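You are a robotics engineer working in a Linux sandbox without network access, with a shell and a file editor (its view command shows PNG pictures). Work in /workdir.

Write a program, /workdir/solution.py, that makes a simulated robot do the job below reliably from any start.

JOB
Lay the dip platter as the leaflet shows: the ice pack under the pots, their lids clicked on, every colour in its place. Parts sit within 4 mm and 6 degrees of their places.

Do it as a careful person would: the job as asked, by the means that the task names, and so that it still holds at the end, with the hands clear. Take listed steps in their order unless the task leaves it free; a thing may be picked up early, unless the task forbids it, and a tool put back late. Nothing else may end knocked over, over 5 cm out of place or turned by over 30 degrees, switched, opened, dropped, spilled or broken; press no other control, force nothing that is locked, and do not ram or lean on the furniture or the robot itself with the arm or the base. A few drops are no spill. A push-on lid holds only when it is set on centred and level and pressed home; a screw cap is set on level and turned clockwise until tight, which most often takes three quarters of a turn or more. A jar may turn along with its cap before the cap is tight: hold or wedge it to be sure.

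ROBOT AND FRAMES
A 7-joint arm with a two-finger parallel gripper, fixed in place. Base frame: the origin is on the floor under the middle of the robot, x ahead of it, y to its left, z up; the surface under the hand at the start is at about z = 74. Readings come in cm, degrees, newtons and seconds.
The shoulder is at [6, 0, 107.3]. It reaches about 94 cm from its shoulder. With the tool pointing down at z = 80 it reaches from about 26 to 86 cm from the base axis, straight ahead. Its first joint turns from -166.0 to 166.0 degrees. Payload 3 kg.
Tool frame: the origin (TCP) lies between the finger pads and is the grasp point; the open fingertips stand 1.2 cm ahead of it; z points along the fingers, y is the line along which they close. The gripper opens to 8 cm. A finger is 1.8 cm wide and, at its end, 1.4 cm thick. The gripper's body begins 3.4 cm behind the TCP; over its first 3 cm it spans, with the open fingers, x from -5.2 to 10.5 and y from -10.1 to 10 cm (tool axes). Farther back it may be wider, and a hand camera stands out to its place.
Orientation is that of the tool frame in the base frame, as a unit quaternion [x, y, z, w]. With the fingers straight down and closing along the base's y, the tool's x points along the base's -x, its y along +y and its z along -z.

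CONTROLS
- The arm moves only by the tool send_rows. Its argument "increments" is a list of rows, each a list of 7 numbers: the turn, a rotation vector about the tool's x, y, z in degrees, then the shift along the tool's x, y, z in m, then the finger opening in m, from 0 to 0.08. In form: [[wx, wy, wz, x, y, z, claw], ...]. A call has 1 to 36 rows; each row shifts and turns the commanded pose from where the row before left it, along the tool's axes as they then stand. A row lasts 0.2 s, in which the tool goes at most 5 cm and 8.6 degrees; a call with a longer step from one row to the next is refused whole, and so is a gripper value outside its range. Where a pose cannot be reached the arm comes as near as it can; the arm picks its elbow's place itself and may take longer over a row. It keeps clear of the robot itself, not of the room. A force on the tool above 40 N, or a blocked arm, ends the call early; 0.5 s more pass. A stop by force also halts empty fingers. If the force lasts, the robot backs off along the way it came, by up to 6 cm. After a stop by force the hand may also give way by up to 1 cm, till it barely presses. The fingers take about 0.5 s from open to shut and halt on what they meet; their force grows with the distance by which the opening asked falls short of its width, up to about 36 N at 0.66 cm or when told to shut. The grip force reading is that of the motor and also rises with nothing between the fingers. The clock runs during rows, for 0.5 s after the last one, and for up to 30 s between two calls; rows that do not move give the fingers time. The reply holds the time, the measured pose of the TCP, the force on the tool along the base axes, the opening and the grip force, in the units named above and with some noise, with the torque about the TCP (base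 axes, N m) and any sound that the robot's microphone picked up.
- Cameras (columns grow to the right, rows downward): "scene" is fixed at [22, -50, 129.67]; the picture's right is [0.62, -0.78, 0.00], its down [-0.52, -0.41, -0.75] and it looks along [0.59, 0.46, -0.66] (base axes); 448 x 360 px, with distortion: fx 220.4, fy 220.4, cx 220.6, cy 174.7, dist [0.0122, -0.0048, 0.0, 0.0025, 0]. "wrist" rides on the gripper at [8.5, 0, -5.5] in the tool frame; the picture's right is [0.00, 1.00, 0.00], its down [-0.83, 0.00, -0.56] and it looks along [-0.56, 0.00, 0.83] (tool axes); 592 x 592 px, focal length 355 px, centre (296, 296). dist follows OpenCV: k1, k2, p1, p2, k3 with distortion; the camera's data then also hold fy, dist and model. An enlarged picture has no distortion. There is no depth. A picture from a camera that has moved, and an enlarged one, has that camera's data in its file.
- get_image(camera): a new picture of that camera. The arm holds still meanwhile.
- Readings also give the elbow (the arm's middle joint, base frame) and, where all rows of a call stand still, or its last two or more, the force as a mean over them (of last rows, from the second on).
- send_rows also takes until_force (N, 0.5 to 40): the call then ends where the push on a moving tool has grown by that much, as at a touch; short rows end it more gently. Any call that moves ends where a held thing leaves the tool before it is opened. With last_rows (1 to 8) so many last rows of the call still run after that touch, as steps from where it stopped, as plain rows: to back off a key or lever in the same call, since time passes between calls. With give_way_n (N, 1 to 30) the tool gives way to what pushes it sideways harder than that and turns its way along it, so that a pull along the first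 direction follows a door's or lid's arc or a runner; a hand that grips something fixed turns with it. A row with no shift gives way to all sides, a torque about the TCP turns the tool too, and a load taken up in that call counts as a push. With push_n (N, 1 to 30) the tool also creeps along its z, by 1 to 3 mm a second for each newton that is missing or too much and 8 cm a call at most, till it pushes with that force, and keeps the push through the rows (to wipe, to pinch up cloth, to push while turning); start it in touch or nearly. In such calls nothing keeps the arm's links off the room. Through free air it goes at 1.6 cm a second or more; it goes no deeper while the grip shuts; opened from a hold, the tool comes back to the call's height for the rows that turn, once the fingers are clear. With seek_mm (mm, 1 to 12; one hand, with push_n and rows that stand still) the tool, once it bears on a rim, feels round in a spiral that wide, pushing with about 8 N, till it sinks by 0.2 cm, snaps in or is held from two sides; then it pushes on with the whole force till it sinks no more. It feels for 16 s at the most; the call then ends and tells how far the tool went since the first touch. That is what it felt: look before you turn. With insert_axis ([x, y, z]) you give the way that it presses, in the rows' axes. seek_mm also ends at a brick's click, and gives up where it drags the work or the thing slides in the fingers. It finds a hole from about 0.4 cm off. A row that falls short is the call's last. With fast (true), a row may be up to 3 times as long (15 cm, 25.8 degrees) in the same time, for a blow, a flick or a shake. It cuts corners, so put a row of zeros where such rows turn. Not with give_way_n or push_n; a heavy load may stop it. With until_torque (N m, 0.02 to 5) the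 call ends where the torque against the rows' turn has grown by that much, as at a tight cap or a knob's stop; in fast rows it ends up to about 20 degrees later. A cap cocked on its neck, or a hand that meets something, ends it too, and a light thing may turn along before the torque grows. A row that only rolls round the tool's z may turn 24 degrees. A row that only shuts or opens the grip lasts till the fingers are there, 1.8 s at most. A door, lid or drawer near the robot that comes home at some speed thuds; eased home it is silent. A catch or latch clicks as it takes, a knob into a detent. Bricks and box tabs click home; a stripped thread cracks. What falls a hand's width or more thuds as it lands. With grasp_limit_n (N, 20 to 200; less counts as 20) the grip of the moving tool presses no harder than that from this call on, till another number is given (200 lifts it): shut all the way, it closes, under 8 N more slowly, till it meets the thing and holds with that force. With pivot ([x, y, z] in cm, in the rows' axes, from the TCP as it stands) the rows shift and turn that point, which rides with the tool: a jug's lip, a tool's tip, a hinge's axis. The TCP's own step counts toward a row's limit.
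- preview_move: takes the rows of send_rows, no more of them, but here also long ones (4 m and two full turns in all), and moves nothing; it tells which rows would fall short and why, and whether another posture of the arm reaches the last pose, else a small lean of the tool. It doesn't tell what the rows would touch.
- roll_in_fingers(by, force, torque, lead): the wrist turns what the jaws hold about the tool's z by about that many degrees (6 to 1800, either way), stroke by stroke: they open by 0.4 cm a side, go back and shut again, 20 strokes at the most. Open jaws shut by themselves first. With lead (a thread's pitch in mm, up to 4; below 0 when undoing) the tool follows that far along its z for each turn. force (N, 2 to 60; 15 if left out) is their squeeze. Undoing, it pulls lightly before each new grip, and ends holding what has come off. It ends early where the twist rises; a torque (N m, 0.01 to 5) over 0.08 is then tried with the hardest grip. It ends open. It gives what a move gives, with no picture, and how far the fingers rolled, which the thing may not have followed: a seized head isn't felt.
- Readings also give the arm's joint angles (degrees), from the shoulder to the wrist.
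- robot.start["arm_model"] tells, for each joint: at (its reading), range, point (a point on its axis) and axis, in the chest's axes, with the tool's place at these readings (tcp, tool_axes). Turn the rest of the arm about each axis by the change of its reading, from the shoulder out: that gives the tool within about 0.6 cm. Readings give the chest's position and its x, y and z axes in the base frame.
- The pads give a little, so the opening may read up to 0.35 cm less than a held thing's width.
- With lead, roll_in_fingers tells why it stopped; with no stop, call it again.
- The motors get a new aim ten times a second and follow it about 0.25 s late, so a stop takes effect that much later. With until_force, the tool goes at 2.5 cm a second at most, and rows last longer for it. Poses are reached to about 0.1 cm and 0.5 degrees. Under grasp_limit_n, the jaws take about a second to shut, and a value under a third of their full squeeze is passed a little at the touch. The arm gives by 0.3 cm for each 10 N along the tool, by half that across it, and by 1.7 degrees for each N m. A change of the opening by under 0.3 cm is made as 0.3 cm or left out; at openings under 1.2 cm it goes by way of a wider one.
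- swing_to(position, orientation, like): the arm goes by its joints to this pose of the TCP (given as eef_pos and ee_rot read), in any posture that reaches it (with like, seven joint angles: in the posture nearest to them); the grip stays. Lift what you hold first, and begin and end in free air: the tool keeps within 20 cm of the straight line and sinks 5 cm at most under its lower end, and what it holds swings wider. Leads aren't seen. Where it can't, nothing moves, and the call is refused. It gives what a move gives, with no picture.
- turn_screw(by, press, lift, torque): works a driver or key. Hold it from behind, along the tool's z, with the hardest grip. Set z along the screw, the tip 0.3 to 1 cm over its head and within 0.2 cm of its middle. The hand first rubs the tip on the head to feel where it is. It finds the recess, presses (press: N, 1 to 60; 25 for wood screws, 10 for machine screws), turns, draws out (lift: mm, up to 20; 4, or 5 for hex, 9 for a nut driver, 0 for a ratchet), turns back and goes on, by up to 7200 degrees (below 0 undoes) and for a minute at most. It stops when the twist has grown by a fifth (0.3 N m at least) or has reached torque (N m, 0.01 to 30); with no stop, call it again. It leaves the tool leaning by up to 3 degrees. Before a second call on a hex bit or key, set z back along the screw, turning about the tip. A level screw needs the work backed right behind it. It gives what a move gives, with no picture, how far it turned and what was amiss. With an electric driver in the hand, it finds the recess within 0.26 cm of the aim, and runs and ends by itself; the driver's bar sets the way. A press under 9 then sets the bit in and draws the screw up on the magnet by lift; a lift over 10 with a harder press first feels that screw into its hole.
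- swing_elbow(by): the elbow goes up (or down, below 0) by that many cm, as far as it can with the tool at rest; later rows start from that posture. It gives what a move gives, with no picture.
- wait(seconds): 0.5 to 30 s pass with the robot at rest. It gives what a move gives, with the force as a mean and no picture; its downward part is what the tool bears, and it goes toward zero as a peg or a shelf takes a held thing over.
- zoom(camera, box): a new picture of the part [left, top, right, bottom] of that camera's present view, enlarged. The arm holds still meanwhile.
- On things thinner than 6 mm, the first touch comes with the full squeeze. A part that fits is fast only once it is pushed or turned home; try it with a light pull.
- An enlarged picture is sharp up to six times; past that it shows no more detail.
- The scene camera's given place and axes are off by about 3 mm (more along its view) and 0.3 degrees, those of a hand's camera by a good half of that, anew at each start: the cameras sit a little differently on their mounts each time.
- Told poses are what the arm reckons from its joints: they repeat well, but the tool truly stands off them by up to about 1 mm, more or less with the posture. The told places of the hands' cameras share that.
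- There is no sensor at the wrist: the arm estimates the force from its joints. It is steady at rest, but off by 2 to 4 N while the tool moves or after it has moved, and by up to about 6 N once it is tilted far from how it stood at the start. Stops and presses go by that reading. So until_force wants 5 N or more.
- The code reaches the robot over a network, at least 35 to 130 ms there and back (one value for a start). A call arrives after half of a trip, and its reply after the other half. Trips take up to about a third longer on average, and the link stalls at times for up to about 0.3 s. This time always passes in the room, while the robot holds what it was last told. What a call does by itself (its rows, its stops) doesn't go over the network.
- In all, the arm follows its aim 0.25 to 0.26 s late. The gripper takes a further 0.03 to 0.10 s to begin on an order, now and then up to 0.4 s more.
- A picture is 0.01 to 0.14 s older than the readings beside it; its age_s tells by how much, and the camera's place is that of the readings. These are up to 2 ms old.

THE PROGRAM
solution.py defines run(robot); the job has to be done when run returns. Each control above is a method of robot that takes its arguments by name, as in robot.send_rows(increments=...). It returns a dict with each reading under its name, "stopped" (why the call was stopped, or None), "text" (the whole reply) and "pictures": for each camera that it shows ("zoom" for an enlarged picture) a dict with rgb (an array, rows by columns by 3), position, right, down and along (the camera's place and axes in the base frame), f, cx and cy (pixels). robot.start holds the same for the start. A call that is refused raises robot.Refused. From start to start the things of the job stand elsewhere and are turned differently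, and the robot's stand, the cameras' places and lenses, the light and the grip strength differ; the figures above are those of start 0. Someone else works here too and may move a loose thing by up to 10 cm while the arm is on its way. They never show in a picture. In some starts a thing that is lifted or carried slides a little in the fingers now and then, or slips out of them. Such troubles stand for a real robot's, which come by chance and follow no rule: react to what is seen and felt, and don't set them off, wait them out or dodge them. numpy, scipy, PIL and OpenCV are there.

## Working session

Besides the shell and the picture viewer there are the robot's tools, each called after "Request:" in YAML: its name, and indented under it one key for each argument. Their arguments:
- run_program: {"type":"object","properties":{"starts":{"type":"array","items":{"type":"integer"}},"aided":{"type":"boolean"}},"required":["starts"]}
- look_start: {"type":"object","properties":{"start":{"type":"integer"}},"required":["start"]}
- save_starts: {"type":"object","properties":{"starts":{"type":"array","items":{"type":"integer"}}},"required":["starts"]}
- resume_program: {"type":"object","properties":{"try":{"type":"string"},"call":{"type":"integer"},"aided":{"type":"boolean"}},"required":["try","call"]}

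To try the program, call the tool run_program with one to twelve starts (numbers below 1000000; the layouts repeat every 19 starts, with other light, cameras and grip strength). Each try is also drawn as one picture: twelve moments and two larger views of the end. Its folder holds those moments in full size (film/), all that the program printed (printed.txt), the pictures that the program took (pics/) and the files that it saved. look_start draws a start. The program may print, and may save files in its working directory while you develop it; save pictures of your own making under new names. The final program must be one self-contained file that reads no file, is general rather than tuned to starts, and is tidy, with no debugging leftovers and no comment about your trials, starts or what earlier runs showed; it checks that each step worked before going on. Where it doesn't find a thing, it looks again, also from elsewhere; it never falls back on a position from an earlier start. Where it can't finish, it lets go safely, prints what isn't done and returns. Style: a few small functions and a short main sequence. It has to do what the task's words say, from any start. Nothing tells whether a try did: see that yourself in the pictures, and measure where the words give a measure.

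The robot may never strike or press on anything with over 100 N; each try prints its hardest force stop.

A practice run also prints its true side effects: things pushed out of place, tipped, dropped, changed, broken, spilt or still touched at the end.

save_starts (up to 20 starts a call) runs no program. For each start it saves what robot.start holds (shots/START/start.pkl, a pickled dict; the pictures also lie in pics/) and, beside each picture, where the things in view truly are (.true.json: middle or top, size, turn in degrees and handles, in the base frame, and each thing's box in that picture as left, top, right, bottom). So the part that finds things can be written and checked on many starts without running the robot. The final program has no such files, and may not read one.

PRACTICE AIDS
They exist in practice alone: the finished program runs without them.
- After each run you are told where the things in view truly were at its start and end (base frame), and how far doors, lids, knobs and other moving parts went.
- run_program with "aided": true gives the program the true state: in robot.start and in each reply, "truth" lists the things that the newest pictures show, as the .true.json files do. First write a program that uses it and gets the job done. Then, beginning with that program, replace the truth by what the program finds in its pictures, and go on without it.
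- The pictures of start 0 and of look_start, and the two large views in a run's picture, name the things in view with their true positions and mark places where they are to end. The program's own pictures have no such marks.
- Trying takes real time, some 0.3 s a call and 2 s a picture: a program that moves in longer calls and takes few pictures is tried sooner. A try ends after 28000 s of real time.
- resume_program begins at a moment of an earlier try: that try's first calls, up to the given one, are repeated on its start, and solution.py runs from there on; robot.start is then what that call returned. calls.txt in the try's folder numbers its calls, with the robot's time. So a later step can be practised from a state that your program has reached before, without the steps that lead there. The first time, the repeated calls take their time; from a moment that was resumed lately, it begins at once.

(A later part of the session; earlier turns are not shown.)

```bash
cd /workdir && cat src/40_world.py src/50_arm.py src/60_survey.py
```

```text
# ---------------------------------------------------------------- what is known of the table

class Relief:
    """How high the things stand, as maps in which they are grown sideways by each of MARGINS."""
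    MARGINS, CELL = (0, 0.1, 0.3, 0.6, 1.4), 0.1
    CORNER, SIZE = np.array([-50, -65]), np.array([900, 1300])

    def __init__(self, station, things):
        self.back, self.ground = inv(station), station[2, 3]
        points = carry(self.back, np.vstack([carry(thing.pose, thing.shape.surface) for thing in things]))
        heights = np.zeros(self.SIZE, np.float32)
        np.maximum.at(heights, self.cells(points), points[:, 2].astype(np.float32))
        heights = cv2.morphologyEx(heights, cv2.MORPH_CLOSE, np.ones((3, 3)))
        brushes = [cv2.getStructuringElement(cv2.MORPH_ELLIPSE, (round(2 * margin / self.CELL) + 1,) * 2) for margin in self.MARGINS]
        self.maps = np.dstack([cv2.dilate(heights, brush) for brush in brushes])

    def cells(self, points):
        return tuple(np.moveaxis(np.clip((points[..., :2] - self.CORNER) / self.CELL + 0.5, 0, self.SIZE - 1).astype(int), -1, 0))

    def covers(self, poses):
        """Whether the poses are over the table."""
        return (abs((self.back @ poses)[..., :2, 3] - (-8, 0)) < (38, 46)).all(-1)

    def bears(self, at, points):
        """Whether the points, at this pose, have something close under them on all sides of their middle."""
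        points = carry(self.back @ at, points)
        borne = points[self.maps[self.cells(points)][:, 2] > points[:, 2] - 0.5] - points.mean(0)
        return (borne @ circle(8).T).max(0, initial=-1).min() > 0

    def rise(self, poses, points):
        """How far each pose must rise for its points to clear everything, for each margin."""
        poses = (self.back @ poses).astype(np.float32)
        points = np.float32(points) @ poses[:, :3, :3].transpose(0, 2, 1) + poses[:, None, :3, 3]
        return (self.maps[self.cells(points)] - points[..., 2:]).max(1)


def strewn(station, low, high, count, rest=flat()):
    """Guessed poses all over a region of the table."""
    poses = np.tile(rest, (count, 1, 1))
    poses[:, :3, :3] = turn(np.outer(RANDOM.uniform(0, 360, count), EZ)) @ poses[:, :3, :3]
    poses[:, :2, 3] += RANDOM.uniform(low, high, (count, 2))
    return station @ poses


def judged(thing, at, views, others, spread):
    """The fitted pose near at, and how surely the thing is there."""
    at, share = fit(Thing(thing.name, thing.shape, at), views, others, spread)
    return at, share * min(1, 0.5 + colour_share(thing.shape.skin, at[None], views)[0])


def best_pose(thing, guesses, views, others, relief=None):
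    """The pose near any of the guesses that suits the pictures best, and how surely."""
    wobble = thing.kind.wobble
    found = []
    for at in likely_poses(thing.shape, guesses, views, np.array([1, 1, 0.4, wobble, wobble, 6]), relief):
        found.append(judged(thing, at, views, others, (0.6, 0.6, 0.3, 0.3 + wobble, 0.3 + wobble, 3)))
    return max(found, key=lambda pair: pair[1])


class Table:
    """The things on the table, where they were last seen."""
    SURE = 0.36

    def __init__(self):
        self.boards, self.platter = Thing("boards", boards_shape()), Thing("platter", platter_shape())
        self.leaflet, self.parts = Thing("leaflet", leaflet_shape()), make_parts()
        self.loose = sum(self.parts.values(), [])
        self.things = [self.boards, self.platter, self.leaflet, *self.loose]
        self.first_views, self.first_finds = [], []     # how it all looked at the start

    def others(self, *without):
        return [thing for thing in self.things if thing.pose is not None and thing not in without]

    def relief(self, *without):
        return Relief(self.boards.pose, self.others(*without))

    def floor_under(self, points):
        """The height of the table, the board or the platter's floor there."""
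        table, raised = self.boards.pose[2, 3], False
        for thing in [thing for thing in (self.boards, self.platter) if thing.pose is not None]:
            inside = carry(inv(thing.pose), np.atleast_2d(points) * (1, 1, 0) + (table + 0.4) * EZ)
            raised |= thing.shape.hides(inside, inside, 0)
        return table + 0.8 * raised

    def guesses(self, thing):
        """Lots of guessed poses, in a batch for each way that the thing can lie, each with what it may rest on."""
        station = self.boards.pose
        if thing is self.platter:
            yield scatter([station], (5, 5, 0, 0, 0, 12), 5000), None
        elif thing is self.leaflet:
            yield scatter([station @ pose((15, 0, 0.1), turn(-60 * EY))], (4, 7, 0, 0, 0, 10), 5000), None
        else:
            middle, rests = pose(thing.shape.surface.mean(0)), thing.kind.rests
            overhanging = [part for part in self.parts["pots"] + self.parts["lids"] if part.laid]
            batches = [(rest, 0, []) for rest in rests] + [(rests[-1], 30, [])] + [(rests[-1], 12, overhanging)] * bool(overhanging)
            for rest, tumble, ignored in batches:
                poses = scatter(strewn(station, (-42, -46), (22, 46), 90000, rest @ middle), (0, 0, 0, tumble, tumble, 0), 90000)
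                if thing.pose is not None:
                    poses[::2, :2, 3] = (thing.pose @ middle)[:2, 3] + RANDOM.normal(size=(45000, 2)) * RANDOM.choice((2.5, 7, 7), (45000, 1))
                yield poses @ inv(middle), self.relief(thing, *thing.riders, *ignored)

    def search(self, thing, views):
        """Looks for the thing in its stands and in its place, then all over these views."""
        def rank(find):
            at, sure = find
            tilt = gap(at, self.at_rest(thing, at)[0])[1]
            toppling = tilt > 15 and not ground.bears(at, thing.shape.surface)
            return sure - 0.12 * (toppling + sum(gap(at, doubt)[0] < 2 for doubt in thing.doubts)) - min(0.002 * tilt, 0.06)

        def news(view):
            for old in self.first_views:
                if thing in self.loose and (gap(old.camera, view.camera) < 2).all():
                    return view.since(old.without([], [find for find in self.first_finds if find.name == thing.name]), self.boards.pose[2, 3] + 1)
            return view

        others, ground = self.others(thing, *thing.riders), self.relief(thing, *thing.riders)
        blanked = [news(view).without(others, [other for other in others if other is self.leaflet or other.name == thing.name]) for view in views]
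        homes = [self.boards.pose @ seat for seat in thing.kind.seats] + ([thing.goal, thing.pose] if thing.base else [])
        found = [(at, sure + 0.05) for at, sure in (judged(thing, home, blanked, others, (0.3, 0.3, 0.1, 1, 1, 2)) for home in homes)]
        for guesses, relief in self.guesses(thing):
            if max(map(rank, found), default=0) < (0.8 if self.first_views else 0.55):
                found.append(best_pose(thing, guesses, blanked, others, relief))
        return any(self.settle(thing, at, views) for at, sure in sorted(found, key=rank, reverse=True) if sure > self.SURE + 0.1)

    def confirm(self, thing, views, spread=0.35):
        """Whether the thing is about where it was; refines its pose."""
        tilt = 1 + thing.kind.wobble / 2
        at, sure = judged(thing, thing.pose, views, self.others(thing), (spread, spread, spread, tilt, tilt, 8 * spread))
        return sure > self.SURE and self.settle(thing, at, views)

    def at_rest(self, thing, at):
        """The nearest pose in which the thing lies level on the ground, and the least height at which it may be as it is."""
        rest = max((rest @ twin for rest, twin in product(thing.kind.rests, thing.kind.twins)), key=lambda rest: at[2, :3] @ rest[2, :3])
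        middle, points = pose(carry(at, thing.shape.surface.mean(0))), carry(at, thing.shape.surface[::5])
        floors = self.floor_under(points) if thing.kind.grips else np.full(len(points), self.boards.pose[2, 3])
        level = nudged(middle, np.r_[0, 0, 0, np.degrees(np.cross(at[:3, :3] @ rest[2, :3], EZ))]) @ inv(middle) @ at
        level[2, 3] = np.median(floors) + rest[2, 3]
        return level, at[2, 3] + (floors - points[:, 2]).max()

    def settle(self, thing, at, views):
        """Takes the thing to stand in its stand or lie level on what is under it, unless the pictures speak against that.
        False if it would hang in the air or be off the table."""
        middle = pose(thing.shape.surface.mean(0))
        sight = (views[-1].camera - at @ middle)[:3, 3]
        level, lowest = self.at_rest(thing, at)
        options = [(shifted(at, sight / sight[2] * max(0, lowest - at[2, 3])), thing.kind.wobble / 3 + 0.1, 1.5, 0)]
        for height in [level[2, 3]] + ([thing.goal[2, 3]] if thing.base and gap(at, thing.goal)[0] < 4 else []):
            start = shifted(level, (height - level[2, 3]) * EZ)
            sink = ((start - at) @ middle)[2, 3]
            if gap(start, at)[1] < 14 and abs(sink) < 1.3:
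                options.append((shifted(start, sight * (1, 1, 0) / sight[2] * sink), 0.01, 1.5, 0.12))
        for seat in (self.boards.pose @ seat for seat in thing.kind.seats):
            if gap(seat @ middle, at @ middle)[0] < 2:
                known = thing.pose is not None and gap(thing.pose, seat)[0] < 1
                options.append((flat(*seat[:3, 3], yaw_of(thing.pose if known else seat)), 0.01, 0.3, 0.06 if thing.misses else 0.2))
        others = self.others(thing)
        fitted = [(*judged(thing, start, views, others, (0.2, 0.2, 0.01 + lean / 20, lean, lean, yaw)), bonus) for start, lean, yaw, bonus in options]
        at = max(fitted, key=lambda option: option[1] + option[2])[0]
        if thing.kind.rolls:
            at = at @ middle @ pose(axes=turn(-np.degrees(np.arctan2(at[2, 1], at[2, 2])) * EX)) @ inv(middle)
        relief = self.relief(thing)
        if not relief.covers(at @ middle) or relief.rise(at[None], thing.shape.surface[::5])[0, 2] < -0.8:
            return False
        thing.move_to(min((at @ twin for twin in thing.kind.twins), key=lambda at: gap(at, thing.goal)[1]) if thing.base else at)
        return True

    def refresh(self, views, but=None):
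        """Brings the poses of the things that these views should show up to date; gives those that are gone."""
        gone = []
        for thing in self.others(self.boards, but):
            if max(edges_in_view(view, thing, [view.hand, *self.others(thing)])[-1] for view in views) > 0.4:
                if not (self.confirm(thing, views) or self.search(thing, views)):
                    gone.append(thing)
        return gone


# ---------------------------------------------------------------- the arm

SHOULDER = np.array([6, 0, 107.3])


class Setback(Exception):
    """A step did not work."""


def tool_at(x, y, z, heading, lean_x=0.0, lean_y=0.0):
    return pose((x, y, z), turn((lean_x, lean_y, 0)) @ turn(heading * EZ) @ DOWN)


def wrist_turn(tools):
    """How far the hand is turned from facing away from the robot, and that bearing."""
    bearing = np.degrees(np.arctan2(tools[..., 1, 3], tools[..., 0, 3]))
    heading = np.degrees(np.arctan2(-tools[..., 1, 0] - tools[..., 0, 1], tools[..., 1, 1] - tools[..., 0, 0]))
    return (heading - bearing + 135) % 360 - 135, bearing


def stance(tool):
    """The arguments of tool_at for this pose; between two of them the wrist stays within its range."""
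    heading = sum(wrist_turn(tool))
    return np.r_[tool[:3, 3], heading, between(tool_at(0, 0, 0, heading), tool)[3:5]]


def strain(tools):
    """How awkward each pose is for the arm; infinite where it is out of reach."""
    fingers = tools[:, :3, 2]
    flange = tools[:, :3, 3] - 20.7 * fingers - SHOULDER
    reach = np.hypot(dot(flange, fingers), norm(np.cross(flange, fingers), axis=1) - 8.8)
    lean, (twist, _) = np.degrees(np.arccos(np.clip(-fingers[:, 2], -1, 1))), wrist_turn(tools)
    cost = (lean / 14) ** 2 + (twist / 150) ** 2 + 2 * np.maximum(reach - 68.5, 0)
    return np.where((25 + lean / 4.5 < reach) & (reach < 70.3) & (lean < 58) & (abs(twist - 46) < 146 - lean / 4), cost, np.inf)


def within_reach(tool):
    """The pose, drawn in towards the robot if it is too far off."""
    while np.isinf(strain(tool[None])[0]) and norm(tool[:2, 3]) > 60:
        tool = shifted(tool, -0.5 * unit(tool[:3, 3] * (1, 1, 0)))
    return tool


def hand_points(opening):
    return np.vstack([fingers_shape(round(opening, 1)).surface, palm_shape().surface])


class Arm:
    def __init__(self, robot):
        self.robot, self.opening, self.load, self.heard = robot, 8.0, None, ""
        self.note(robot.start)
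        self.aim = self.pose
        self.mount = inv(self.pose) @ camera_of(robot.start["pictures"]["wrist"])
        self.camera_fix, self.gain, self.tangled = pose(), 1.0, False

    def note(self, reply):
        self.pose = pose(reply["eef_pos"], Rotation.from_quat(reply["ee_rot"]).as_matrix())
        self.width, self.force = reply["width"], np.array(reply["wrist_force"])
        self.heard += str(reply.get("heard") or "")

    def follow(self, path, **options):
        """Runs through the poses, one to a row. False if a force stopped it."""
        steps = [(between(a, b).reshape(2, 3) @ a[:3, :3]) for a, b in zip([self.aim, *path], path)]
        rows = [[*swing, *shift / 100, self.opening / 100] for shift, swing in steps]
        for first in range(0, len(rows), 36):
            reply = self.robot.send_rows(increments=np.array(rows[first:first + 36]).tolist(), **options)
            self.note(reply)
            self.aim = self.pose if reply["stopped"] or "push_n" in options else path[first:first + 36][-1]
            if self.load and (self.width < 0.5 * self.load.width or "left the tool" in str(reply["stopped"])):
                self.load.part.pose, self.load = self.pose @ self.load.pose, None
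                raise Setback("it slipped out of the fingers")
            if reply["stopped"]:
                return False
        return True

    def move(self, goal, step=4.0):
        """Goes straight to goal, easing in and out."""
        a, b = stance(self.aim), stance(goal)
        count = int(1.5 * max(norm(b[:3] - a[:3]) / step, norm(b[3:] - a[3:]) / 7.5)) + 2
        shares = np.linspace(0, 1, count + 1)[1:]
        if not self.follow([tool_at(*(a + (b - a) * share)) for share in shares ** 2 * (3 - 2 * shares)]):
            raise Setback("the hand met something")
        if (gap(self.pose, goal) > (0.8, 4)).any():
            self.aim, self.tangled = self.pose, True
            raise Setback("the arm fell short")

    def move_exactly(self, goal):
        self.move(goal, 1.5)
        for _ in range(2):
            if (gap(self.pose, goal) > (0.04, 0.3)).any():
                self.follow([nudged(self.aim, between(self.pose, goal))] * 2)

    def lower(self, depth, step=0.25):
        """Goes down by depth or until it touches; tells how much of the way is left."""
        count, floor = int(depth / step) + 1, self.pose[2, 3] - depth
        self.follow([shifted(self.aim, -depth * (k + 1) / count * EZ) for k in range(count)], until_force=6)
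        return self.pose[2, 3] - floor

    def feel_in(self):
        """Feels round for the way down where the held part bears on a rim; tells how far it sank."""
        height = self.pose[2, 3]
        self.follow([self.aim] * 2, push_n=9, seek_mm=4, insert_axis=(-self.aim[2, :3]).tolist())
        return height - self.pose[2, 3]

    def lift(self, height):
        self.move(within_reach(shifted(self.aim, height * EZ)), 1.5)

    def grip(self, opening, **options):
        self.opening = opening
        self.follow([self.aim], **options)

    def untangle(self, height):
        """Takes the hand up to this height and swings the arm back into the posture that it began in."""
        start = self.robot.start
        with suppress(Setback):
            self.lift(max(height - self.pose[2, 3], 0))
        if self.pose[2, 3] > height - 8:
            with suppress(self.robot.Refused):
                self.note(self.robot.swing_to(position=[*start["eef_pos"][:2], height], orientation=start["ee_rot"], like=start["joint angles"]))
        self.aim, self.tangled = self.pose, False

    def travel(self, goal, relief):
        """Goes up, across and down to goal, just high enough to clear everything, even if the load slides."""
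        if self.tangled:
            self.untangle(relief.ground + 34)
        a, b = stance(self.aim), stance(goal)
        points, spare = hand_points(max(self.width, self.opening)), 1.5
        if self.load:
            points, spare = np.vstack([points, carry(self.load.pose, self.load.part.shape.surface[::3])]), self.load.part.kind.sag
        way = np.array([tool_at(*at) for at in np.linspace(a, b, 40)])
        height = max((way[:, 2, 3] + relief.rise(way, points)[:, -1]).max() + spare, relief.ground + 6.5 - (way[:, 2, :3] @ points.T).min())
        for at in a, b:
            self.move(within_reach(tool_at(*at[:2], max(height, at[2]), *at[3:])))
        if height > b[2]:
            self.move(goal, 2.0)

    def picture(self):
        self.note(self.robot.wait(seconds=0.5))
        self.aim = self.pose
        return self.robot.get_image(camera="wrist")["pictures"]["wrist"]

    def view_of(self, picture):
        camera = camera_of(picture)
        return View(picture, camera @ self.camera_fix, camera @ inv(self.mount), self.width, self.gain)

    def look(self):
        return self.view_of(self.picture())

    def pose_to_see(self, point, distance, axes):
        """The pose with these axes from which the camera looks at the point."""
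        return pose(point - axes @ carry(self.mount, distance * EZ), axes)


# ---------------------------------------------------------------- looking the table over

VANTAGES = [(-24, 24, 36, -25, 0), (-1, 30, 32, -12, 0), (0, 0, 30, -12, 0),      # x, y, distance, lean, heading
            (11, 0, 30, -20, 80), (2, -30, 34, -12, 0), (-21, -28, 36, -25, 0)]


def calibrate(arm, pictures):
    """Corrects the camera's given place by where the fingers show."""
    fixes = []
    for view in map(arm.view_of, pictures):
        seen, _ = fit(Thing("fingers", finger_edges(arm.width), view.hand.pose), [view], [], [0.2] * 3 + [0.1] * 3, view.camera)
        fixes.append(between(pose(), inv(view.camera) @ view.hand.pose @ inv(seen) @ view.camera))
    arm.camera_fix = arm.camera_fix @ nudged(pose(), np.median(fixes, 0))


def find_boards(arm, table):
    """Finds the grey boards from high up, and takes the white balance from them."""
    boards, pictures = table.boards, []
    arm.lift(114 - arm.pose[2, 3])
    for bearings in (-40, 5, 50), (75, 28, -18, -65):
        for bearing in bearings:
            arm.move(flat(6, yaw=bearing) @ tool_at(44, 0, 116, 0, 0, 8))
            pictures.append(arm.picture())
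        calibrate(arm, pictures)
        views = [arm.view_of(picture) for picture in pictures]
        guesses = strewn(flat(z=74), (15, -70), (90, 80), 200000)
        boards.pose, sure = best_pose(boards, guesses[dot(guesses[:, :2, 0], unit(guesses[:, :2, 3])) > 0.6], views, [])
        if sure > 0.45:
            boards.pose = flat(*boards.pose[:3, 3], yaw_of(boards.pose))
            grey = carry(boards.pose, boards.shape.skin[boards.shape.skin[:, 6] == 0, :3])
            samples = [view.read(view.rgb, view.project(grey))[view.read(view.free, view.project(grey))] for view in views]
            arm.gain = BOARD_GREY / np.median(np.vstack(samples), 0)
            return [arm.view_of(picture) for picture in pictures]
    raise Setback("the boards were not found")


def look_from(arm, table, point, distance, lean, heading=0):
    """A view of a point that is given in the boards' frame."""
    station = table.boards.pose
    tool = arm.pose_to_see(carry(station, point), distance, (station @ tool_at(0, 0, 0, heading) @ pose(axes=turn(-lean * EY)))[:3, :3])
    with suppress(Setback):
        arm.travel(within_reach(tool), table.relief())
    return arm.look()


def survey(arm, table, things, views=()):
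    """Finds these things, looking again from other sides for those that do not show."""
    views = list(views)
    for aside in 0, 35, -35:
        arm.grip(8.0)
        new = [look_from(arm, table, (x, y, 2), distance, lean, heading + aside) for x, y, distance, lean, heading in VANTAGES]
        table.boards.pose, _ = fit(table.boards, new[1:], table.others(table.boards), (0.5, 0.5, 0.3, 0.01, 0.01, 0.6))
        things = [thing for thing in things if not table.search(thing, views[-2:] + new)]
        views += new
        if not things:
            return views
    raise Setback(f"the {things[0].name} was not found")


def best_order(view, leaflet, things, spots, size):
    """The things in the order in which their colours show at these spots of the leaflet's drawing."""
    def colour_at(points):
        return view.read(view.rgb, view.project(carry(leaflet.pose, DRAWING + DRAWING_SCALE * points))).mean(0)

    paper = colour_at(np.vstack([grid((-8, y, 0), (8, y, 0), (9, 1, 1)) for y in (-17, 17)]))
    patches = np.float32([[colour_at(spot + grid(-size, size, (7, 7, 1))) / paper for spot in spots]])
    hue, saturation, _ = cv2.cvtColor(patches, cv2.COLOR_RGB2HSV)[0].T
    known = np.array([list(COLOURS.values())[int(thing.shape.skin[-1, 6])] for thing in things])
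    miss = abs(saturation * np.exp(1j * np.radians(hue)) - (known[:, 2:4].mean(1) * np.exp(1j * np.radians(known[:, 0])))[:, None]) ** 2
    order = min(permutations(range(len(things))), key=lambda order: miss[order, range(len(spots))].sum())
    return [things[k] for k in order]


def read_leaflet(arm, table):
    """Gives every part its place, the coloured ones as the leaflet's view from above has them."""
    leaflet, platter, parts = table.leaflet, table.platter, table.parts
    for heading in 0, 20, -20:
        view = look_from(arm, table, carry(inv(table.boards.pose) @ leaflet.pose, DRAWING), 28, 15, heading)
        if table.confirm(leaflet, [view]) or table.search(leaflet, [view]):
            break
    else:
        raise Setback("the leaflet could not be read")
    holes, lanes = grid((0, -8.8, 0), (0, 8.8, 0), (1, 3, 1)), grid((-4.6, -10.56, 0.8), (-4.6, 10.56, 0.8), (1, 5, 1))
    parts["pots"] = best_order(view, leaflet, parts["pots"], holes + 5 * EX, np.array([1, 1, 0]))
    parts["bundles"] = best_order(view, leaflet, parts["bundles"], lanes * (1, 1, 0), np.array([2.5, 1, 0]))
    holder, = parts["holder"]
    places = {
        "ice": [(platter, flat(5, 0, 0.8))], "holder": [(platter, flat(5, 0, 4))],
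        "pots": [(holder, pose(hole - 1.4 * EZ)) for hole in holes], "lids": [(pot, flat(z=4.45)) for pot in parts["pots"]],
        "spoons": [(holder, flat(0, y, -1.4)) for y in (4.4, -4.4)], "dividers": [(platter, flat(-4.6, y, 0.8, 90)) for y in SLOTS],
        "bundles": [(platter, pose(lane)) for lane in lanes],
    }
    for sort in parts:
        for part, (base, place) in zip(parts[sort], places[sort]):
            part.base, part.place = base, place
            base.fitting.append(part)
```

```bash
cd /workdir && cat src/70_plan.py
```

```text
# ---------------------------------------------------------------- choosing a grasp

PLAYS = {2: -1, 1: 0, 0.5: 3, 0.25: 12}              # how much wider than the part the fingers open, and its drawback
TIGHTNESS = np.array([np.inf, 12, 6, 2.5, 0.8, 0])   # the drawback of clearing none, one or more of the margins
TIPS = flat(z=-1.2)                                  # the tool as seen from the fingertips
DETOUR = 14                                          # that of putting a part down for a new grasp


@dataclass
class Load:
    """A part and how it is held, or is to be held."""
    part: Thing
    pose: np.ndarray          # in the tool's frame
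    width: float
    opening: float
    twin: np.ndarray          # how it is turned at its goal
    spot: np.ndarray = None   # where it is put down, if not in its place
    aside: bool = False       # whether it is only moved out of the way
    cost: float = 0.0
    view: View = None         # how it looked in the fingers at that pose

    @property
    def grasp(self):
        return self.part.pose @ inv(self.pose)

    @property
    def target(self):
        return (self.part.goal if self.spot is None else self.spot) @ self.twin @ inv(self.pose)

    def lowest(self, relief):
        """The target, raised as far as the fingers need to open there."""
        return shifted(self.target, max(0, relief.rise(self.target[None], hand_points(self.width + 0.6))[0, 1] + 0.05) * EZ)


@lru_cache(None)
def grasps_of(part):
    """The tool's poses, in the part's frame, that hold it without hitting it; their widths, drawbacks and offsets."""
    found = []
    for (core, line, width, drawback, offset), angle, side in product(part.kind.grips, np.arange(0, 360, 7.5), (-1, 1)):
        fingers = turn(angle * line) @ unit(np.cross(line, EX if abs(line[0]) < 0.5 else EY))
        grasp = pose(core - 0.6 * fingers, np.column_stack([np.cross(side * line, fingers), side * line, fingers]))
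        points = carry(grasp, hand_points(width + 0.6)[::2])
        if not part.shape.hides(points, points, 0.12).any():
            found.append((grasp, width, drawback - part.kind.grips[0].drawback, offset))
    return [np.array(column) for column in zip(*found)]


def costs_at(tools, relief, openings, slack=0.0):
    """For each pose of the tool, how awkward and how tight it is there; it may stay higher by slack."""
    poses, (openings, slack) = tools.reshape(-1, 4, 4), (np.broadcast_to(each, tools.shape[:-2]).ravel() for each in (openings, slack))
    costs = np.where(openings <= 8, strain(poses), np.inf)
    for opening in np.unique(openings):
        chosen = np.flatnonzero(np.isfinite(costs) & (openings == opening))
        for some in np.array_split(chosen, len(chosen) // 200 + 1):
            excess = relief.rise(poses[some], hand_points(opening)) + 0.08 - slack[some, None]
            costs[some] += TIGHTNESS[(excess < 0).sum(1)] + 8 * np.clip(excess[:, 1] + 1, 0, slack[some])
    return costs.reshape(tools.shape[:-2])


def spots_for(table, part):
    """Where the part may be put down for a while: the spot, its turns there, how far it may drop, the drawback."""
    station, others, detour = table.boards.pose, table.others(part), DETOUR * (1 + 2 * part.detours)
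    seats = [station @ seat for seat in part.kind.seats]
    free = [seat for seat in seats if all(gap(seat, other.pose)[0] > 2 for other in table.others())]
    turns = np.array(ALL_TURNS)
    spots = [(seat, turns[::3] if part.kind.feels else np.array(part.kind.twins), 0, detour) for seat in free]
    bare = np.array([station @ pose(place) for place in grid((-31, -36, 0), (-20, 36, 0), (5, 25, 1))])
    room = np.vstack([radius * circle(24) for radius in np.linspace(0, 5 + np.ptp(part.shape.surface, axis=0).max() / 2, 7)])
    crowded, distance = Relief(station, others).rise(bare, room)[:, -1], norm(bare[:, :2, 3], axis=1)
    spot = bare[np.argmin(norm(bare[:, :2, 3] - part.pose[:2, 3], axis=1) + 100 * crowded + 10 * np.maximum(50 - distance, 0))]
    as_it_is = shifted(part.pose, -top_of(part, part.pose) * (1, 1, 0) - carry(part.pose, part.shape.surface)[:, 2].min() * EZ)
    askew = 9 * (1 - turns[:, 0, 0]) / len(part.kind.twins)
    for stand, cost in [*zip(part.kind.stands, askew + np.c_[0, 4, 16, 16].T), (as_it_is, 40)]:
        spots.append((spot, turns @ stand, is_thin(part, stand), detour + (detour + 11) * bool(seats) + cost))
    return spots


def top_of(part, at):
    """The point on top of the part's middle, or of its ends by turns, if it lay at this pose."""
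    points, ends = carry(at, part.shape.surface), part.kind.ends
    middle = (carry(at, ends[part.strokes % len(ends)]) if ends else points.mean(0))[:2]
    return np.append(middle, points[norm(points[:, :2] - middle, axis=1) < 1.5, 2].max())


def is_thin(part, at):
    """Whether it lies so flat that the fingertips meet the ground before they are well round it."""
    return np.ptp(carry(at, part.shape.surface)[:, 2]) < 1.35


def plan_for(table, part, tool, aside=False, ignore=None, inertia=0.3):
    """The best grasp that takes the part to its place, or to a free spot if that is much easier; or None.
    inertia is the drawback of turning the tool."""
    grasps, widths, drawbacks, offsets = grasps_of(part)
    twins, relief = np.array(part.kind.twins), table.relief(part, ignore)
    tools = part.pose @ twins[:, None] @ grasps
    plays = list(PLAYS)[not part.misses:]
    spare = abs(tools[..., 2, :3]) @ (0.9, 0, 0.6) + 0.05 - offsets       # how much higher the pads still catch it
    for slack in is_thin(part, part.pose) * spare, spare:
        picks = np.array([costs_at(tools, relief, widths + play, slack) + PLAYS[play] for play in plays])
        if np.isfinite(picks).any():
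            break
    picks += sum(8 * np.exp(-norm(tools - miss, axis=(2, 3)) ** 2) for miss in part.misses)
    picks = (picks + inertia * norm(tools[..., :3, :3] - tool[:3, :3], axis=(2, 3)) + drawbacks).reshape(-1, len(grasps))
    usable = np.flatnonzero(np.isfinite(picks.min(0)))
    best, lowest = None, np.inf
    for spot, turns, drop, cost in [(None, twins, part.kind.drop, 0)] * (not aside) + spots_for(table, part):
        if picks.min() + np.min(cost) < lowest:
            puts = costs_at((part.goal if spot is None else spot) @ turns[:, None] @ grasps[usable], relief, widths[usable] + 0.6, drop)
            puts += np.reshape(cost, (-1, 1))
            totals = picks.min(0)[usable] + puts.min(0)
            k, grasp = totals.argmin(), usable[totals.argmin()]
            play, twin = divmod(picks[:, grasp].argmin(), len(twins))
            if totals[k] < lowest:
                lowest, opening = totals[k], widths[grasp] + plays[play]
                at = shifted(tools[twin, grasp], np.clip(relief.rise(tools[twin, [grasp]], hand_points(opening))[0, 0], 0, slack[twin, grasp]) * EZ)
                best = Load(part, inv(at) @ part.pose, widths[grasp], opening, turns[puts[:, k].argmin()] @ inv(twins[twin]), spot, aside, lowest)
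    return best


def next_load(table, waiting, tool):
    """The plan for an easy one of these parts; if none can be grasped, for a loose one that is in the way; or None."""
    loads = []
    for load in filter(None, (plan_for(table, part, tool) for part in waiting)):
        loads.append(load)
        if load.cost < 10:
            break
    if loads:
        return min(loads, key=lambda load: load.cost)
    for part, other in product(waiting, table.loose):
        if other is not part and not other.laid and gap(part.pose, other.pose)[0] < 16 and plan_for(table, part, tool, ignore=other):
            if load := plan_for(table, other, tool, aside=True):
                return load
    return None


def tips_on(part, relief, tool, stroke):
    """The best pose for the nearly shut fingertips on top of the part and all along the stroke, and its drawback."""
    top, shifts = top_of(part, part.pose), [0 * EZ, *0.6 * circle(6 * np.any(stroke))]
    choices = list(product(shifts, range(0, 360, 15), (0, -15, 15)))
    tools = np.array([flat(*top + shift, yaw_of(part.pose) + yaw) @ tool_at(0, 0, 0, 0, 0, lean) @ TIPS for shift, yaw, lean in choices])
    costs = costs_at(np.array([tools, pose(stroke * np.ones(3)) @ tools]), relief, 1.0, 0.4).mean(0)
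    costs += 0.3 * norm(tools - tool, axis=(1, 2)) + [abs(lean) + 15 * norm(shift) for shift, _, lean in choices]
    return tools[costs.argmin()], costs.min()


def freeing_stroke(table, part, tool):
    """The way to slide a part to where it can be grasped, or else nearest to its place."""
    start, relief, options = part.pose, table.relief(part), []
    for stroke in np.vstack([far * circle(8, yaw_of(table.platter.pose)) for far in (0.7, 1.8, 3.5, 6.5)]):
        path = np.array([shifted(start, share * stroke) for share in np.linspace(0, 1, 12)])
        rises = relief.rise(path, part.shape.surface[::3])[:, 0]
        if rises.max() < max(rises[0], 0) + 0.3 and np.isfinite(tips_on(part, relief, tool, stroke)[1]):
            part.pose = table.at_rest(part, path[-1])[0]
            load = plan_for(table, part, tool)
            options.append((load.cost + norm(stroke) if load else 1000 + gap(part.pose, part.goal)[0], stroke))
            part.pose = start
    if not options:
        raise Setback("the fingers cannot get at it")
    return min(options, key=lambda option: option[0] + RANDOM.uniform(0, 3 * part.strokes))[1]
```

```bash
cd /workdir && cat src/80_job.py
```

```text
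# ---------------------------------------------------------------- taking a part

HOVER = 7.0                                       # how far over its work the hand stops to look
SEATING = np.array([0.1, 0.04, 0.1, 1, 1, 1])     # how far off the plan a part may sit in the fingers


def hover_over(arm, table, load):
    """Goes over the part until it shows where it is expected; gives the plan for it as it lies."""
    for inertia in 1, 4, 16, 64:
        over = shifted(load.grasp, HOVER * EZ)
        arm.opening = max(load.opening, 4.0)
        doubtful = load.part.misses or load.part in table.parts["ice"]
        second = [look_at(arm, table, load.part, 26, 50 * bool(load.part.misses))] if doubtful else []
        arm.travel(within_reach(over), table.relief())
        if not table.confirm(load.part, [*second, arm.look()], 0.5):
            raise Setback("it is not where it was")
        if not (load := plan_for(table, load.part, arm.pose, load.aside, inertia=inertia)):
            raise Setback("no grasp is free")
        if (gap(over, shifted(load.grasp, HOVER * EZ)) < (2.0, 20)).all():
            return load
    raise Setback("it does not keep still")


def pick_up(arm, table, load):
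    part, arm.opening = load.part, load.opening
    part.misses.append(load.grasp)
    arm.move_exactly(shifted(load.grasp, 3.0 * EZ))
    deeper = 0.2 * is_thin(part, part.pose)
    if arm.lower(3.0 + deeper, 0.4) > 0.4 + deeper:
        raise Setback("the fingers met something")
    arm.grip(0.0, grasp_limit_n=part.kind.squeeze)
    if not 0.75 * load.width - 0.1 < arm.width < load.width + 0.35:
        arm.grip(load.opening)
        part.doubts.append(part.pose)
        raise Setback("the fingers did not close on it")
    load.pose = shifted(load.pose, (inv(arm.pose) @ load.grasp)[:3, 3] * (1, 0, 1))
    load.view = arm.look()
    arm.load, arm.heard, part.laid, part.pressed = load, "", False, False
    arm.lift(2.5)


def in_hand(load, view, near, spread):
    """The held part's pose in the tool's frame as the view shows it, and how surely."""
    tool = view.hand.pose
    at, share = fit(Thing(load.part.name, load.part.shape, tool @ near), [view], [], spread, tool)
    return inv(tool) @ at, share


def follow_slide(load, view):
    """Notes it if the part has slid or swung in the fingers: each of the two pictures has to speak for its own pose."""
    def share(view, at):
        return in_hand(load, view, at, SEATING / 10)[1]

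    old, down = in_hand(load, load.view, load.pose, SEATING)[0], unit(-view.hand.pose[2, :3] * (1, 0, 1))
    slid = [shifted(old, far * way) for way in ([down] if down[2] > 0.97 else [down, EZ]) for far in np.arange(0.15, load.part.kind.sag, 0.05)]
    new = max(slid, key=lambda at: share(view, at))
    if max(share(view, new), share(view, old)) < 0.7 * share(load.view, old):
        swung = [pose(axes=turn(angle * EY)) @ at for angle, at in product(range(-36, 37, 3), [old, *slid[5::6]])]
        new, _ = max((in_hand(load, view, at, 1.5 * SEATING) for at in swung), key=lambda seen: seen[1] - gap(seen[0], old) @ (0.01, 0.002))
    if min(share(load.view, old) - share(load.view, new), share(view, new) - share(view, old)) > 0.08:
        load.pose, load.view = new @ inv(old) @ load.pose, view
    seen, sure = in_hand(load, view, load.pose, SEATING)
    if sure > 0.78 and not load.part.kind.drop:
        load.pose = seen
    load.part.pose = view.hand.pose @ load.pose


# ---------------------------------------------------------------- putting it down

def find_base(table, part, view):
    """Sees where exactly the thing is that the part belongs in or on; False if it should show and does not."""
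    base, others = part.base, table.others(part.base)
    if edges_in_view(view, base, [view.hand, *others])[-1] < 0.15:
        return True
    spread = (0.2, 0.2, 0.01, 0.01, 0.01, 0.5) if part.kind.clicks else (0.45, 0.45, 0.08, 0.01, 0.01, 1.2)
    at, share = fit(base, [view], others, spread)
    if share > table.SURE:
        base.move_to(at)
    return share > table.SURE


def hook_on(arm, lid, tool):
    """Brings a lid down tilted, draws its low side against the pot and levels it, so that it cannot catch on the rim."""
    way = unit(np.cross(EZ, tool[:3, 1]))
    low = pose(lid.goal[:3, 3] + 2.4 * way)

    def tilted(angle, by=0):
        return shifted(nudged(low, np.r_[0, 0, 0, angle * np.cross(EZ, way)]) @ inv(low) @ tool, by)

    arm.move_exactly(tilted(10, 0.3 * way + 1.3 * EZ))
    arm.lower(1.1, 0.2)
    arm.follow([shifted(arm.aim, -slide * way) for slide in (0.2, 0.4, 0.55)], until_force=6)
    arm.follow([tilted(angle, (arm.aim - tilted(10))[:3, 3]) for angle in (8, 6, 4, 2, 0)], until_force=6)
    arm.follow([shifted(tool, (arm.aim - tool)[2, 3] * EZ)], until_force=6)


def sticks_in(view, seat):
    """Whether the wooden handle shows in the mouth of this stand, where that is in sight."""
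    pixels = view.project(carry(seat, grid((0, 0, 2.3), (0, 0, 3.0), (1, 1, 5))))
    wooden = view.read(view.colours, pixels)[view.read(view.free, pixels), list(COLOURS).index("wood")]
    return 2 * wooden.sum() >= len(wooden)


def go_in(arm, load, relief, aside):
    """Lowers the held part, gently from where it comes near anything; tells how far short it stopped."""
    part, tool = load.part, load.lowest(relief)
    if part.kind.clicks and load.spot is None:
        hook_on(arm, part, shifted(tool, aside))
        return arm.lower(max(arm.pose[2, 3] - tool[2, 3], 0) + 0.1, 0.2)
    early = max(relief.rise((tool @ load.pose)[None], part.shape.surface[::3])[0, 3], 0.8) + 0.7
    arm.move_exactly(shifted(tool, aside + early * EZ))
    left = arm.lower(early + 0.1 * np.allclose(tool, load.target))
    on_stand = load.spot is not None and load.spot[2, 3] > relief.ground + 0.4
    if left > part.kind.short and part.kind.feels and (load.spot is None or on_stand):
        left -= arm.feel_in()
    return early if part.kind.feels and on_stand and not sticks_in(arm.look(), load.spot) else left


def likely_miss(load, relief, left):
    """A guess at the way in which the held part is off, from how far short it was stopped."""
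    at = load.lowest(relief) @ load.pose
    ways = circle(8, yaw_of(at))
    rises = relief.rise(np.array([shifted(at, 0.4 * way) for way in ways]), load.part.shape.surface)[:, 0]
    return ways[np.argmin(abs(rises - left) + RANDOM.uniform(0, 0.4, len(ways)))]


def put_down(arm, table, load):
    """Brings the part into its place or onto its spot, and lets go once it is in."""
    relief, aside = table.relief(load.part), np.zeros(3)
    if load.part.kind.from_front and load.spot is None:
        arm.travel(shifted(load.target, table.platter.pose[:3, :3] @ (-13, 0, 4)), relief)
    for _ in range(4):
        tool = load.lowest(relief)
        height = max(relief.rise((tool @ load.pose)[None], load.part.shape.surface[::3])[0, 2], 1) + 4.5
        arm.travel(within_reach(shifted(tool, height * EZ)), relief)
        view = arm.look()
        follow_slide(load, view)
        if load.spot is None and not find_base(table, load.part, view):
            raise Setback("its place has moved")
        relief = table.relief(load.part)
        if (left := go_in(arm, load, relief, aside)) < load.part.kind.short:
            return let_go(arm, table, load)
        aside = -0.2 * likely_miss(load, relief, left)
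        arm.lift(3)
    raise Setback("it does not go in")


def let_go(arm, table, load):
    arm.load, part = None, load.part
    arm.grip(min(load.width + 0.6, 8.0))
    if load.spot is None:
        part.move_to(part.goal)
    else:
        part.move_to(table.at_rest(part, load.target @ load.pose)[0])
        part.detours += 1
    arm.lift(HOVER)


def misplacement(part):
    """How far the part is from its place, in cm and in degrees."""
    middle = pose(part.shape.surface.mean(0))
    far, angle = gap(part.pose @ middle, part.goal @ middle)
    return far, np.degrees(norm(part.pose[:3, 2] - part.goal[:3, 2])) if len(part.kind.twins) in (1, len(ALL_TURNS)) else angle


def in_place(part):
    """A loose part has to lie close to its place; the others are held there once they are in."""
    far, angle = misplacement(part)
    if part.kind.room:
        return far < part.kind.room + 0.025 * part.nudges and angle < 5
    return far < 0.48 * (1 + part.laid) and angle < 5 * (1 + part.laid)


def look_at(arm, table, part, distance, heading):
    return look_from(arm, table, carry(inv(table.boards.pose), top_of(part, part.pose)) * (1, 1, 0) + 2 * EZ, distance, -10, heading)


def check(arm, table, part):
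    """Sees how the part lies that is under the hand; a divider shows only its edge from there."""
    views = [arm.look()]
    if part in table.parts["dividers"]:
        views.append(look_at(arm, table, part, 21, 50))
    if not (table.confirm(part, views, 0.25) or table.confirm(part, views, 0.6)):
        raise Setback("it is not where it was put")
    if misplacement(part)[0] < 3:
        find_base(table, part, views[0])


# ---------------------------------------------------------------- pressing it home

def hover_tips(arm, table, part, stroke=0):
    """Brings the nearly shut fingertips over the part; gives the point on it that they aim at."""
    tool, _ = tips_on(part, table.relief(part), arm.pose, stroke)
    arm.opening = 1.0
    arm.travel(shifted(tool, HOVER * EZ), table.relief())
    return (tool @ inv(TIPS))[:3, 3]


def touch(arm, point, early=0.8):
    """Sets the fingertips on the point, going gently from so far over it; tells how far over it they touch."""
    arm.move_exactly(pose(point + (0.1 + early) * EZ, arm.aim[:3, :3]) @ TIPS)
    return arm.lower(early + 0.8, 0.2) - 0.8


def rub(arm, stops):
    """Draws the fingertips through these offsets while they press down lightly, as far as that goes easily."""
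    pressing = shifted(arm.aim, -0.13 * EZ)
    arm.follow([pressing] * 2)
    for stop in stops:
        arm.follow([shifted(pressing, shift) for shift in np.linspace((arm.aim - pressing)[:3, 3], stop, 5)[1:]], until_force=8)


def press_on(arm, table, lid):
    """Presses the lid with the fingertips until it clicks."""
    top, idle, lid.pressed = hover_tips(arm, table, lid), arm.force[2], True
    touch(arm, top)
    for _ in range(10):
        if "snap" in arm.heard or arm.force[2] - idle > 29:
            break
        arm.follow([shifted(arm.aim, -0.25 * EZ)])
    arm.lift(HOVER)
    if "snap" not in arm.heard:
        raise Setback("it did not click on")


def lies_flat(arm, table, pack):
    """Feels whether the ice pack lies on the floor of its bed; if not, rubs it to and fro so that it falls off its ledge."""
    hover_tips(arm, table, pack)
    flat_down = touch(arm, top_of(pack, pack.goal), 2.5) < 0.33
    if not flat_down:
        rub(arm, (pack.goal - pack.pose)[:3, 3] * (0.7, 0.7, 0) + 0.6 * np.array([EX, -EX, EY, -EY]) @ pack.goal[:3, :3].T)
        pack.pose = pack.goal
    arm.lift(HOVER)
    return flat_down


def inspect(arm, table, part):
    """Takes a close look at a part that is about in its place; tells whether it is."""
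    hover_tips(arm, table, part)
    check(arm, table, part)
    return in_place(part)


def draw_home(arm, table, part):
    """Draws a part that lies loose in its compartment to the middle, with the fingertips on top of it."""
    if not inspect(arm, table, part):
        part.nudges += 1
        length = np.ptp(part.shape.surface, axis=0)
        arms = np.outer((0, -0.35, 0.35), length * (length == length.max()))
        strokes = carry(part.goal, arms + part.shape.surface.mean(0)) - carry(part.pose, arms + part.shape.surface.mean(0))
        k = np.argmax(norm(strokes, axis=1) - (0, 0.12, 0.12))
        stroke = (strokes[k] + part.kind.rolls * part.pose[:3, 1] * (strokes[k] @ part.pose[:3, 1])) * (1, 1, 0)
        touch(arm, top_of(part, part.pose) + part.pose[:3, :3] @ arms[k] - stroke / 4)
        rub(arm, [stroke + 0.06 * unit(stroke)])
        arm.lift(HOVER)
        part.pose = nudged(part.pose, between(part.pose, part.goal) / 2)
        check(arm, table, part)


def dislodge(arm, table, part):
    """Draws a part that cannot be grasped where it lies some way along, with the fingertips on top of it."""
    stroke = freeing_stroke(table, part, arm.pose)
    touch(arm, hover_tips(arm, table, part, stroke), 1.5)
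    arm.follow([shifted(arm.aim, share * stroke) for share in np.linspace(0, 1, 20)], push_n=8)
    arm.lift(HOVER)
    part.pose, part.strokes = shifted(part.pose, stroke), part.strokes + 1
    raise Setback("no grasp was free, so it was drawn aside")


# ---------------------------------------------------------------- the job

def put_aside(arm, table, load):
    """Puts what the hand holds on the handiest free spot."""
    options, relief = [], table.relief(load.part)
    for spot, turns, slack, cost in spots_for(table, load.part):
        costs = cost + costs_at(spot @ turns @ inv(load.pose), relief, load.width + 0.6, slack)
        options.append((costs.min(), spot, turns[costs.argmin()]))
    _, load.spot, load.twin = min(options, key=lambda option: option[0])
    put_down(arm, table, load)


def find_again(arm, table, part):
    """Looks for the part all over the table, and then from near, from two sides; gives the views."""
    near = []
    for _ in range(3):
        views = survey(arm, table, [part], near)
        near = [look_at(arm, table, part, 22, heading) for heading in (-30, 40)]
        if table.confirm(part, near, 0.5):
            return views
        part.doubts.append(part.pose)
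    raise Setback("it is lost")


def find_gone(arm, table, things):
    if things:
        with suppress(Setback):
            survey(arm, table, things)


def recover(arm, table, part):
    """Frees the hand and sees where the part, its place and their neighbours are now."""
    for _ in range(3):
        with suppress(Setback):
            if arm.load:
                put_aside(arm, table, arm.load)
            arm.grip(min(arm.width + 0.4, 8.0))
            if arm.pose[2, 3] < table.boards.pose[2, 3] + 20:
                arm.lift(HOVER)
            return find_gone(arm, table, table.refresh(find_again(arm, table, part), part))
    raise Setback(f"the {part.name} {'could not be put down' if arm.load else 'is lost'}")


def carry_over(arm, table, load):
    load = hover_over(arm, table, load)
    pick_up(arm, table, load)
    put_down(arm, table, load)
    check(arm, table, load.part)


def bring_home(arm, table, part):
    """Does what is left to do for a part that lies in its place, or nearly."""
    if part.kind.clicks:
        press_on(arm, table, part)
    elif part in table.parts["ice"] and not lies_flat(arm, table, part):
        return check(arm, table, part)
    elif not in_place(part):
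        draw_home(arm, table, part)
    part.laid = in_place(part)


def is_done(table, part):
    """The ice pack is out of sight and out of reach once the holder is on."""
    return part.laid and (in_place(part) or part in table.parts["ice"] and table.parts["holder"][0].laid)


def is_nearly_home(part):
    reach = max(0.6 * part.kind.drop, 0.75 if part.kind.room and part.nudges < 2 else 0)
    return misplacement(part)[0] < reach or in_place(part) and not part.pressed


def is_astray(table, part):
    """Whether it lies on the platter where it does not belong, in the way of the others."""
    return (abs(carry(inv(table.platter.pose), top_of(part, part.pose))[:2]) < (10, 14)).all() and not is_nearly_home(part)


def lay_all(arm, table, parts):
    """Lays the parts of one step, and sets right what goes wrong on the way."""
    for _ in range(4 * len(parts) + 12):
        if not (waiting := [part for part in parts if not is_done(table, part)]):
            return
        waiting = [part for part in waiting if is_astray(table, part)] or waiting
        part = min(waiting, key=lambda part: misplacement(part)[0])
        try:
            if is_nearly_home(part):
                bring_home(arm, table, part)
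            elif load := next_load(table, waiting, arm.pose):
                part = load.part
                carry_over(arm, table, load)
            else:
                dislodge(arm, table, part)
        except Setback as setback:
            print(f"{part.name}: {setback}")
            recover(arm, table, part)
    raise Setback(f"the {part.name} could not be laid")


def look_over(arm, table):
    """Looks at the platter from two sides, and closely at what seems out of place; tells whether all is in place."""
    arm.grip(8.0)
    middle = carry(inv(table.boards.pose), table.platter.pose[:3, 3] + 3 * EZ)
    find_gone(arm, table, table.refresh([look_from(arm, table, middle + (0, y, 0), 24, -20) for y in (6, -6)]))
    with suppress(Setback):
        return all(is_done(table, part) or misplacement(part)[0] < 2 and inspect(arm, table, part) for part in table.loose)
    return False


def give_up(arm, table, reason):
    """Sets down what the hand holds, takes the hand clear and tells what is left to do."""
    with suppress(Setback, arm.robot.Refused):
        if arm.load:
            put_aside(arm, table, arm.load)
    with suppress(Setback, arm.robot.Refused):
        if arm.load:
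            arm.lower(arm.pose[2, 3] - table.boards.pose[2, 3])
        arm.load = None
        arm.grip(min(arm.width + 1, 8.0))
        arm.lift(HOVER)
    left = [part.name for part in table.loose if not is_done(table, part)]
    print(f"Not finished: {reason}. Not laid: {', '.join(left)}.")


def run(robot):
    arm, table = Arm(robot), Table()
    try:
        views = find_boards(arm, table)
        table.first_views = survey(arm, table, table.things[1:], views[1:2])
        table.first_finds = [copy(part) for part in table.loose]
        read_leaflet(arm, table)
        for _ in range(3):
            for parts in table.parts.values():
                lay_all(arm, table, parts)
            if look_over(arm, table):
                return print("The platter is laid.")
        raise Setback("parts keep leaving their places")
    except (Setback, robot.Refused) as reason:
        give_up(arm, table, reason)
```

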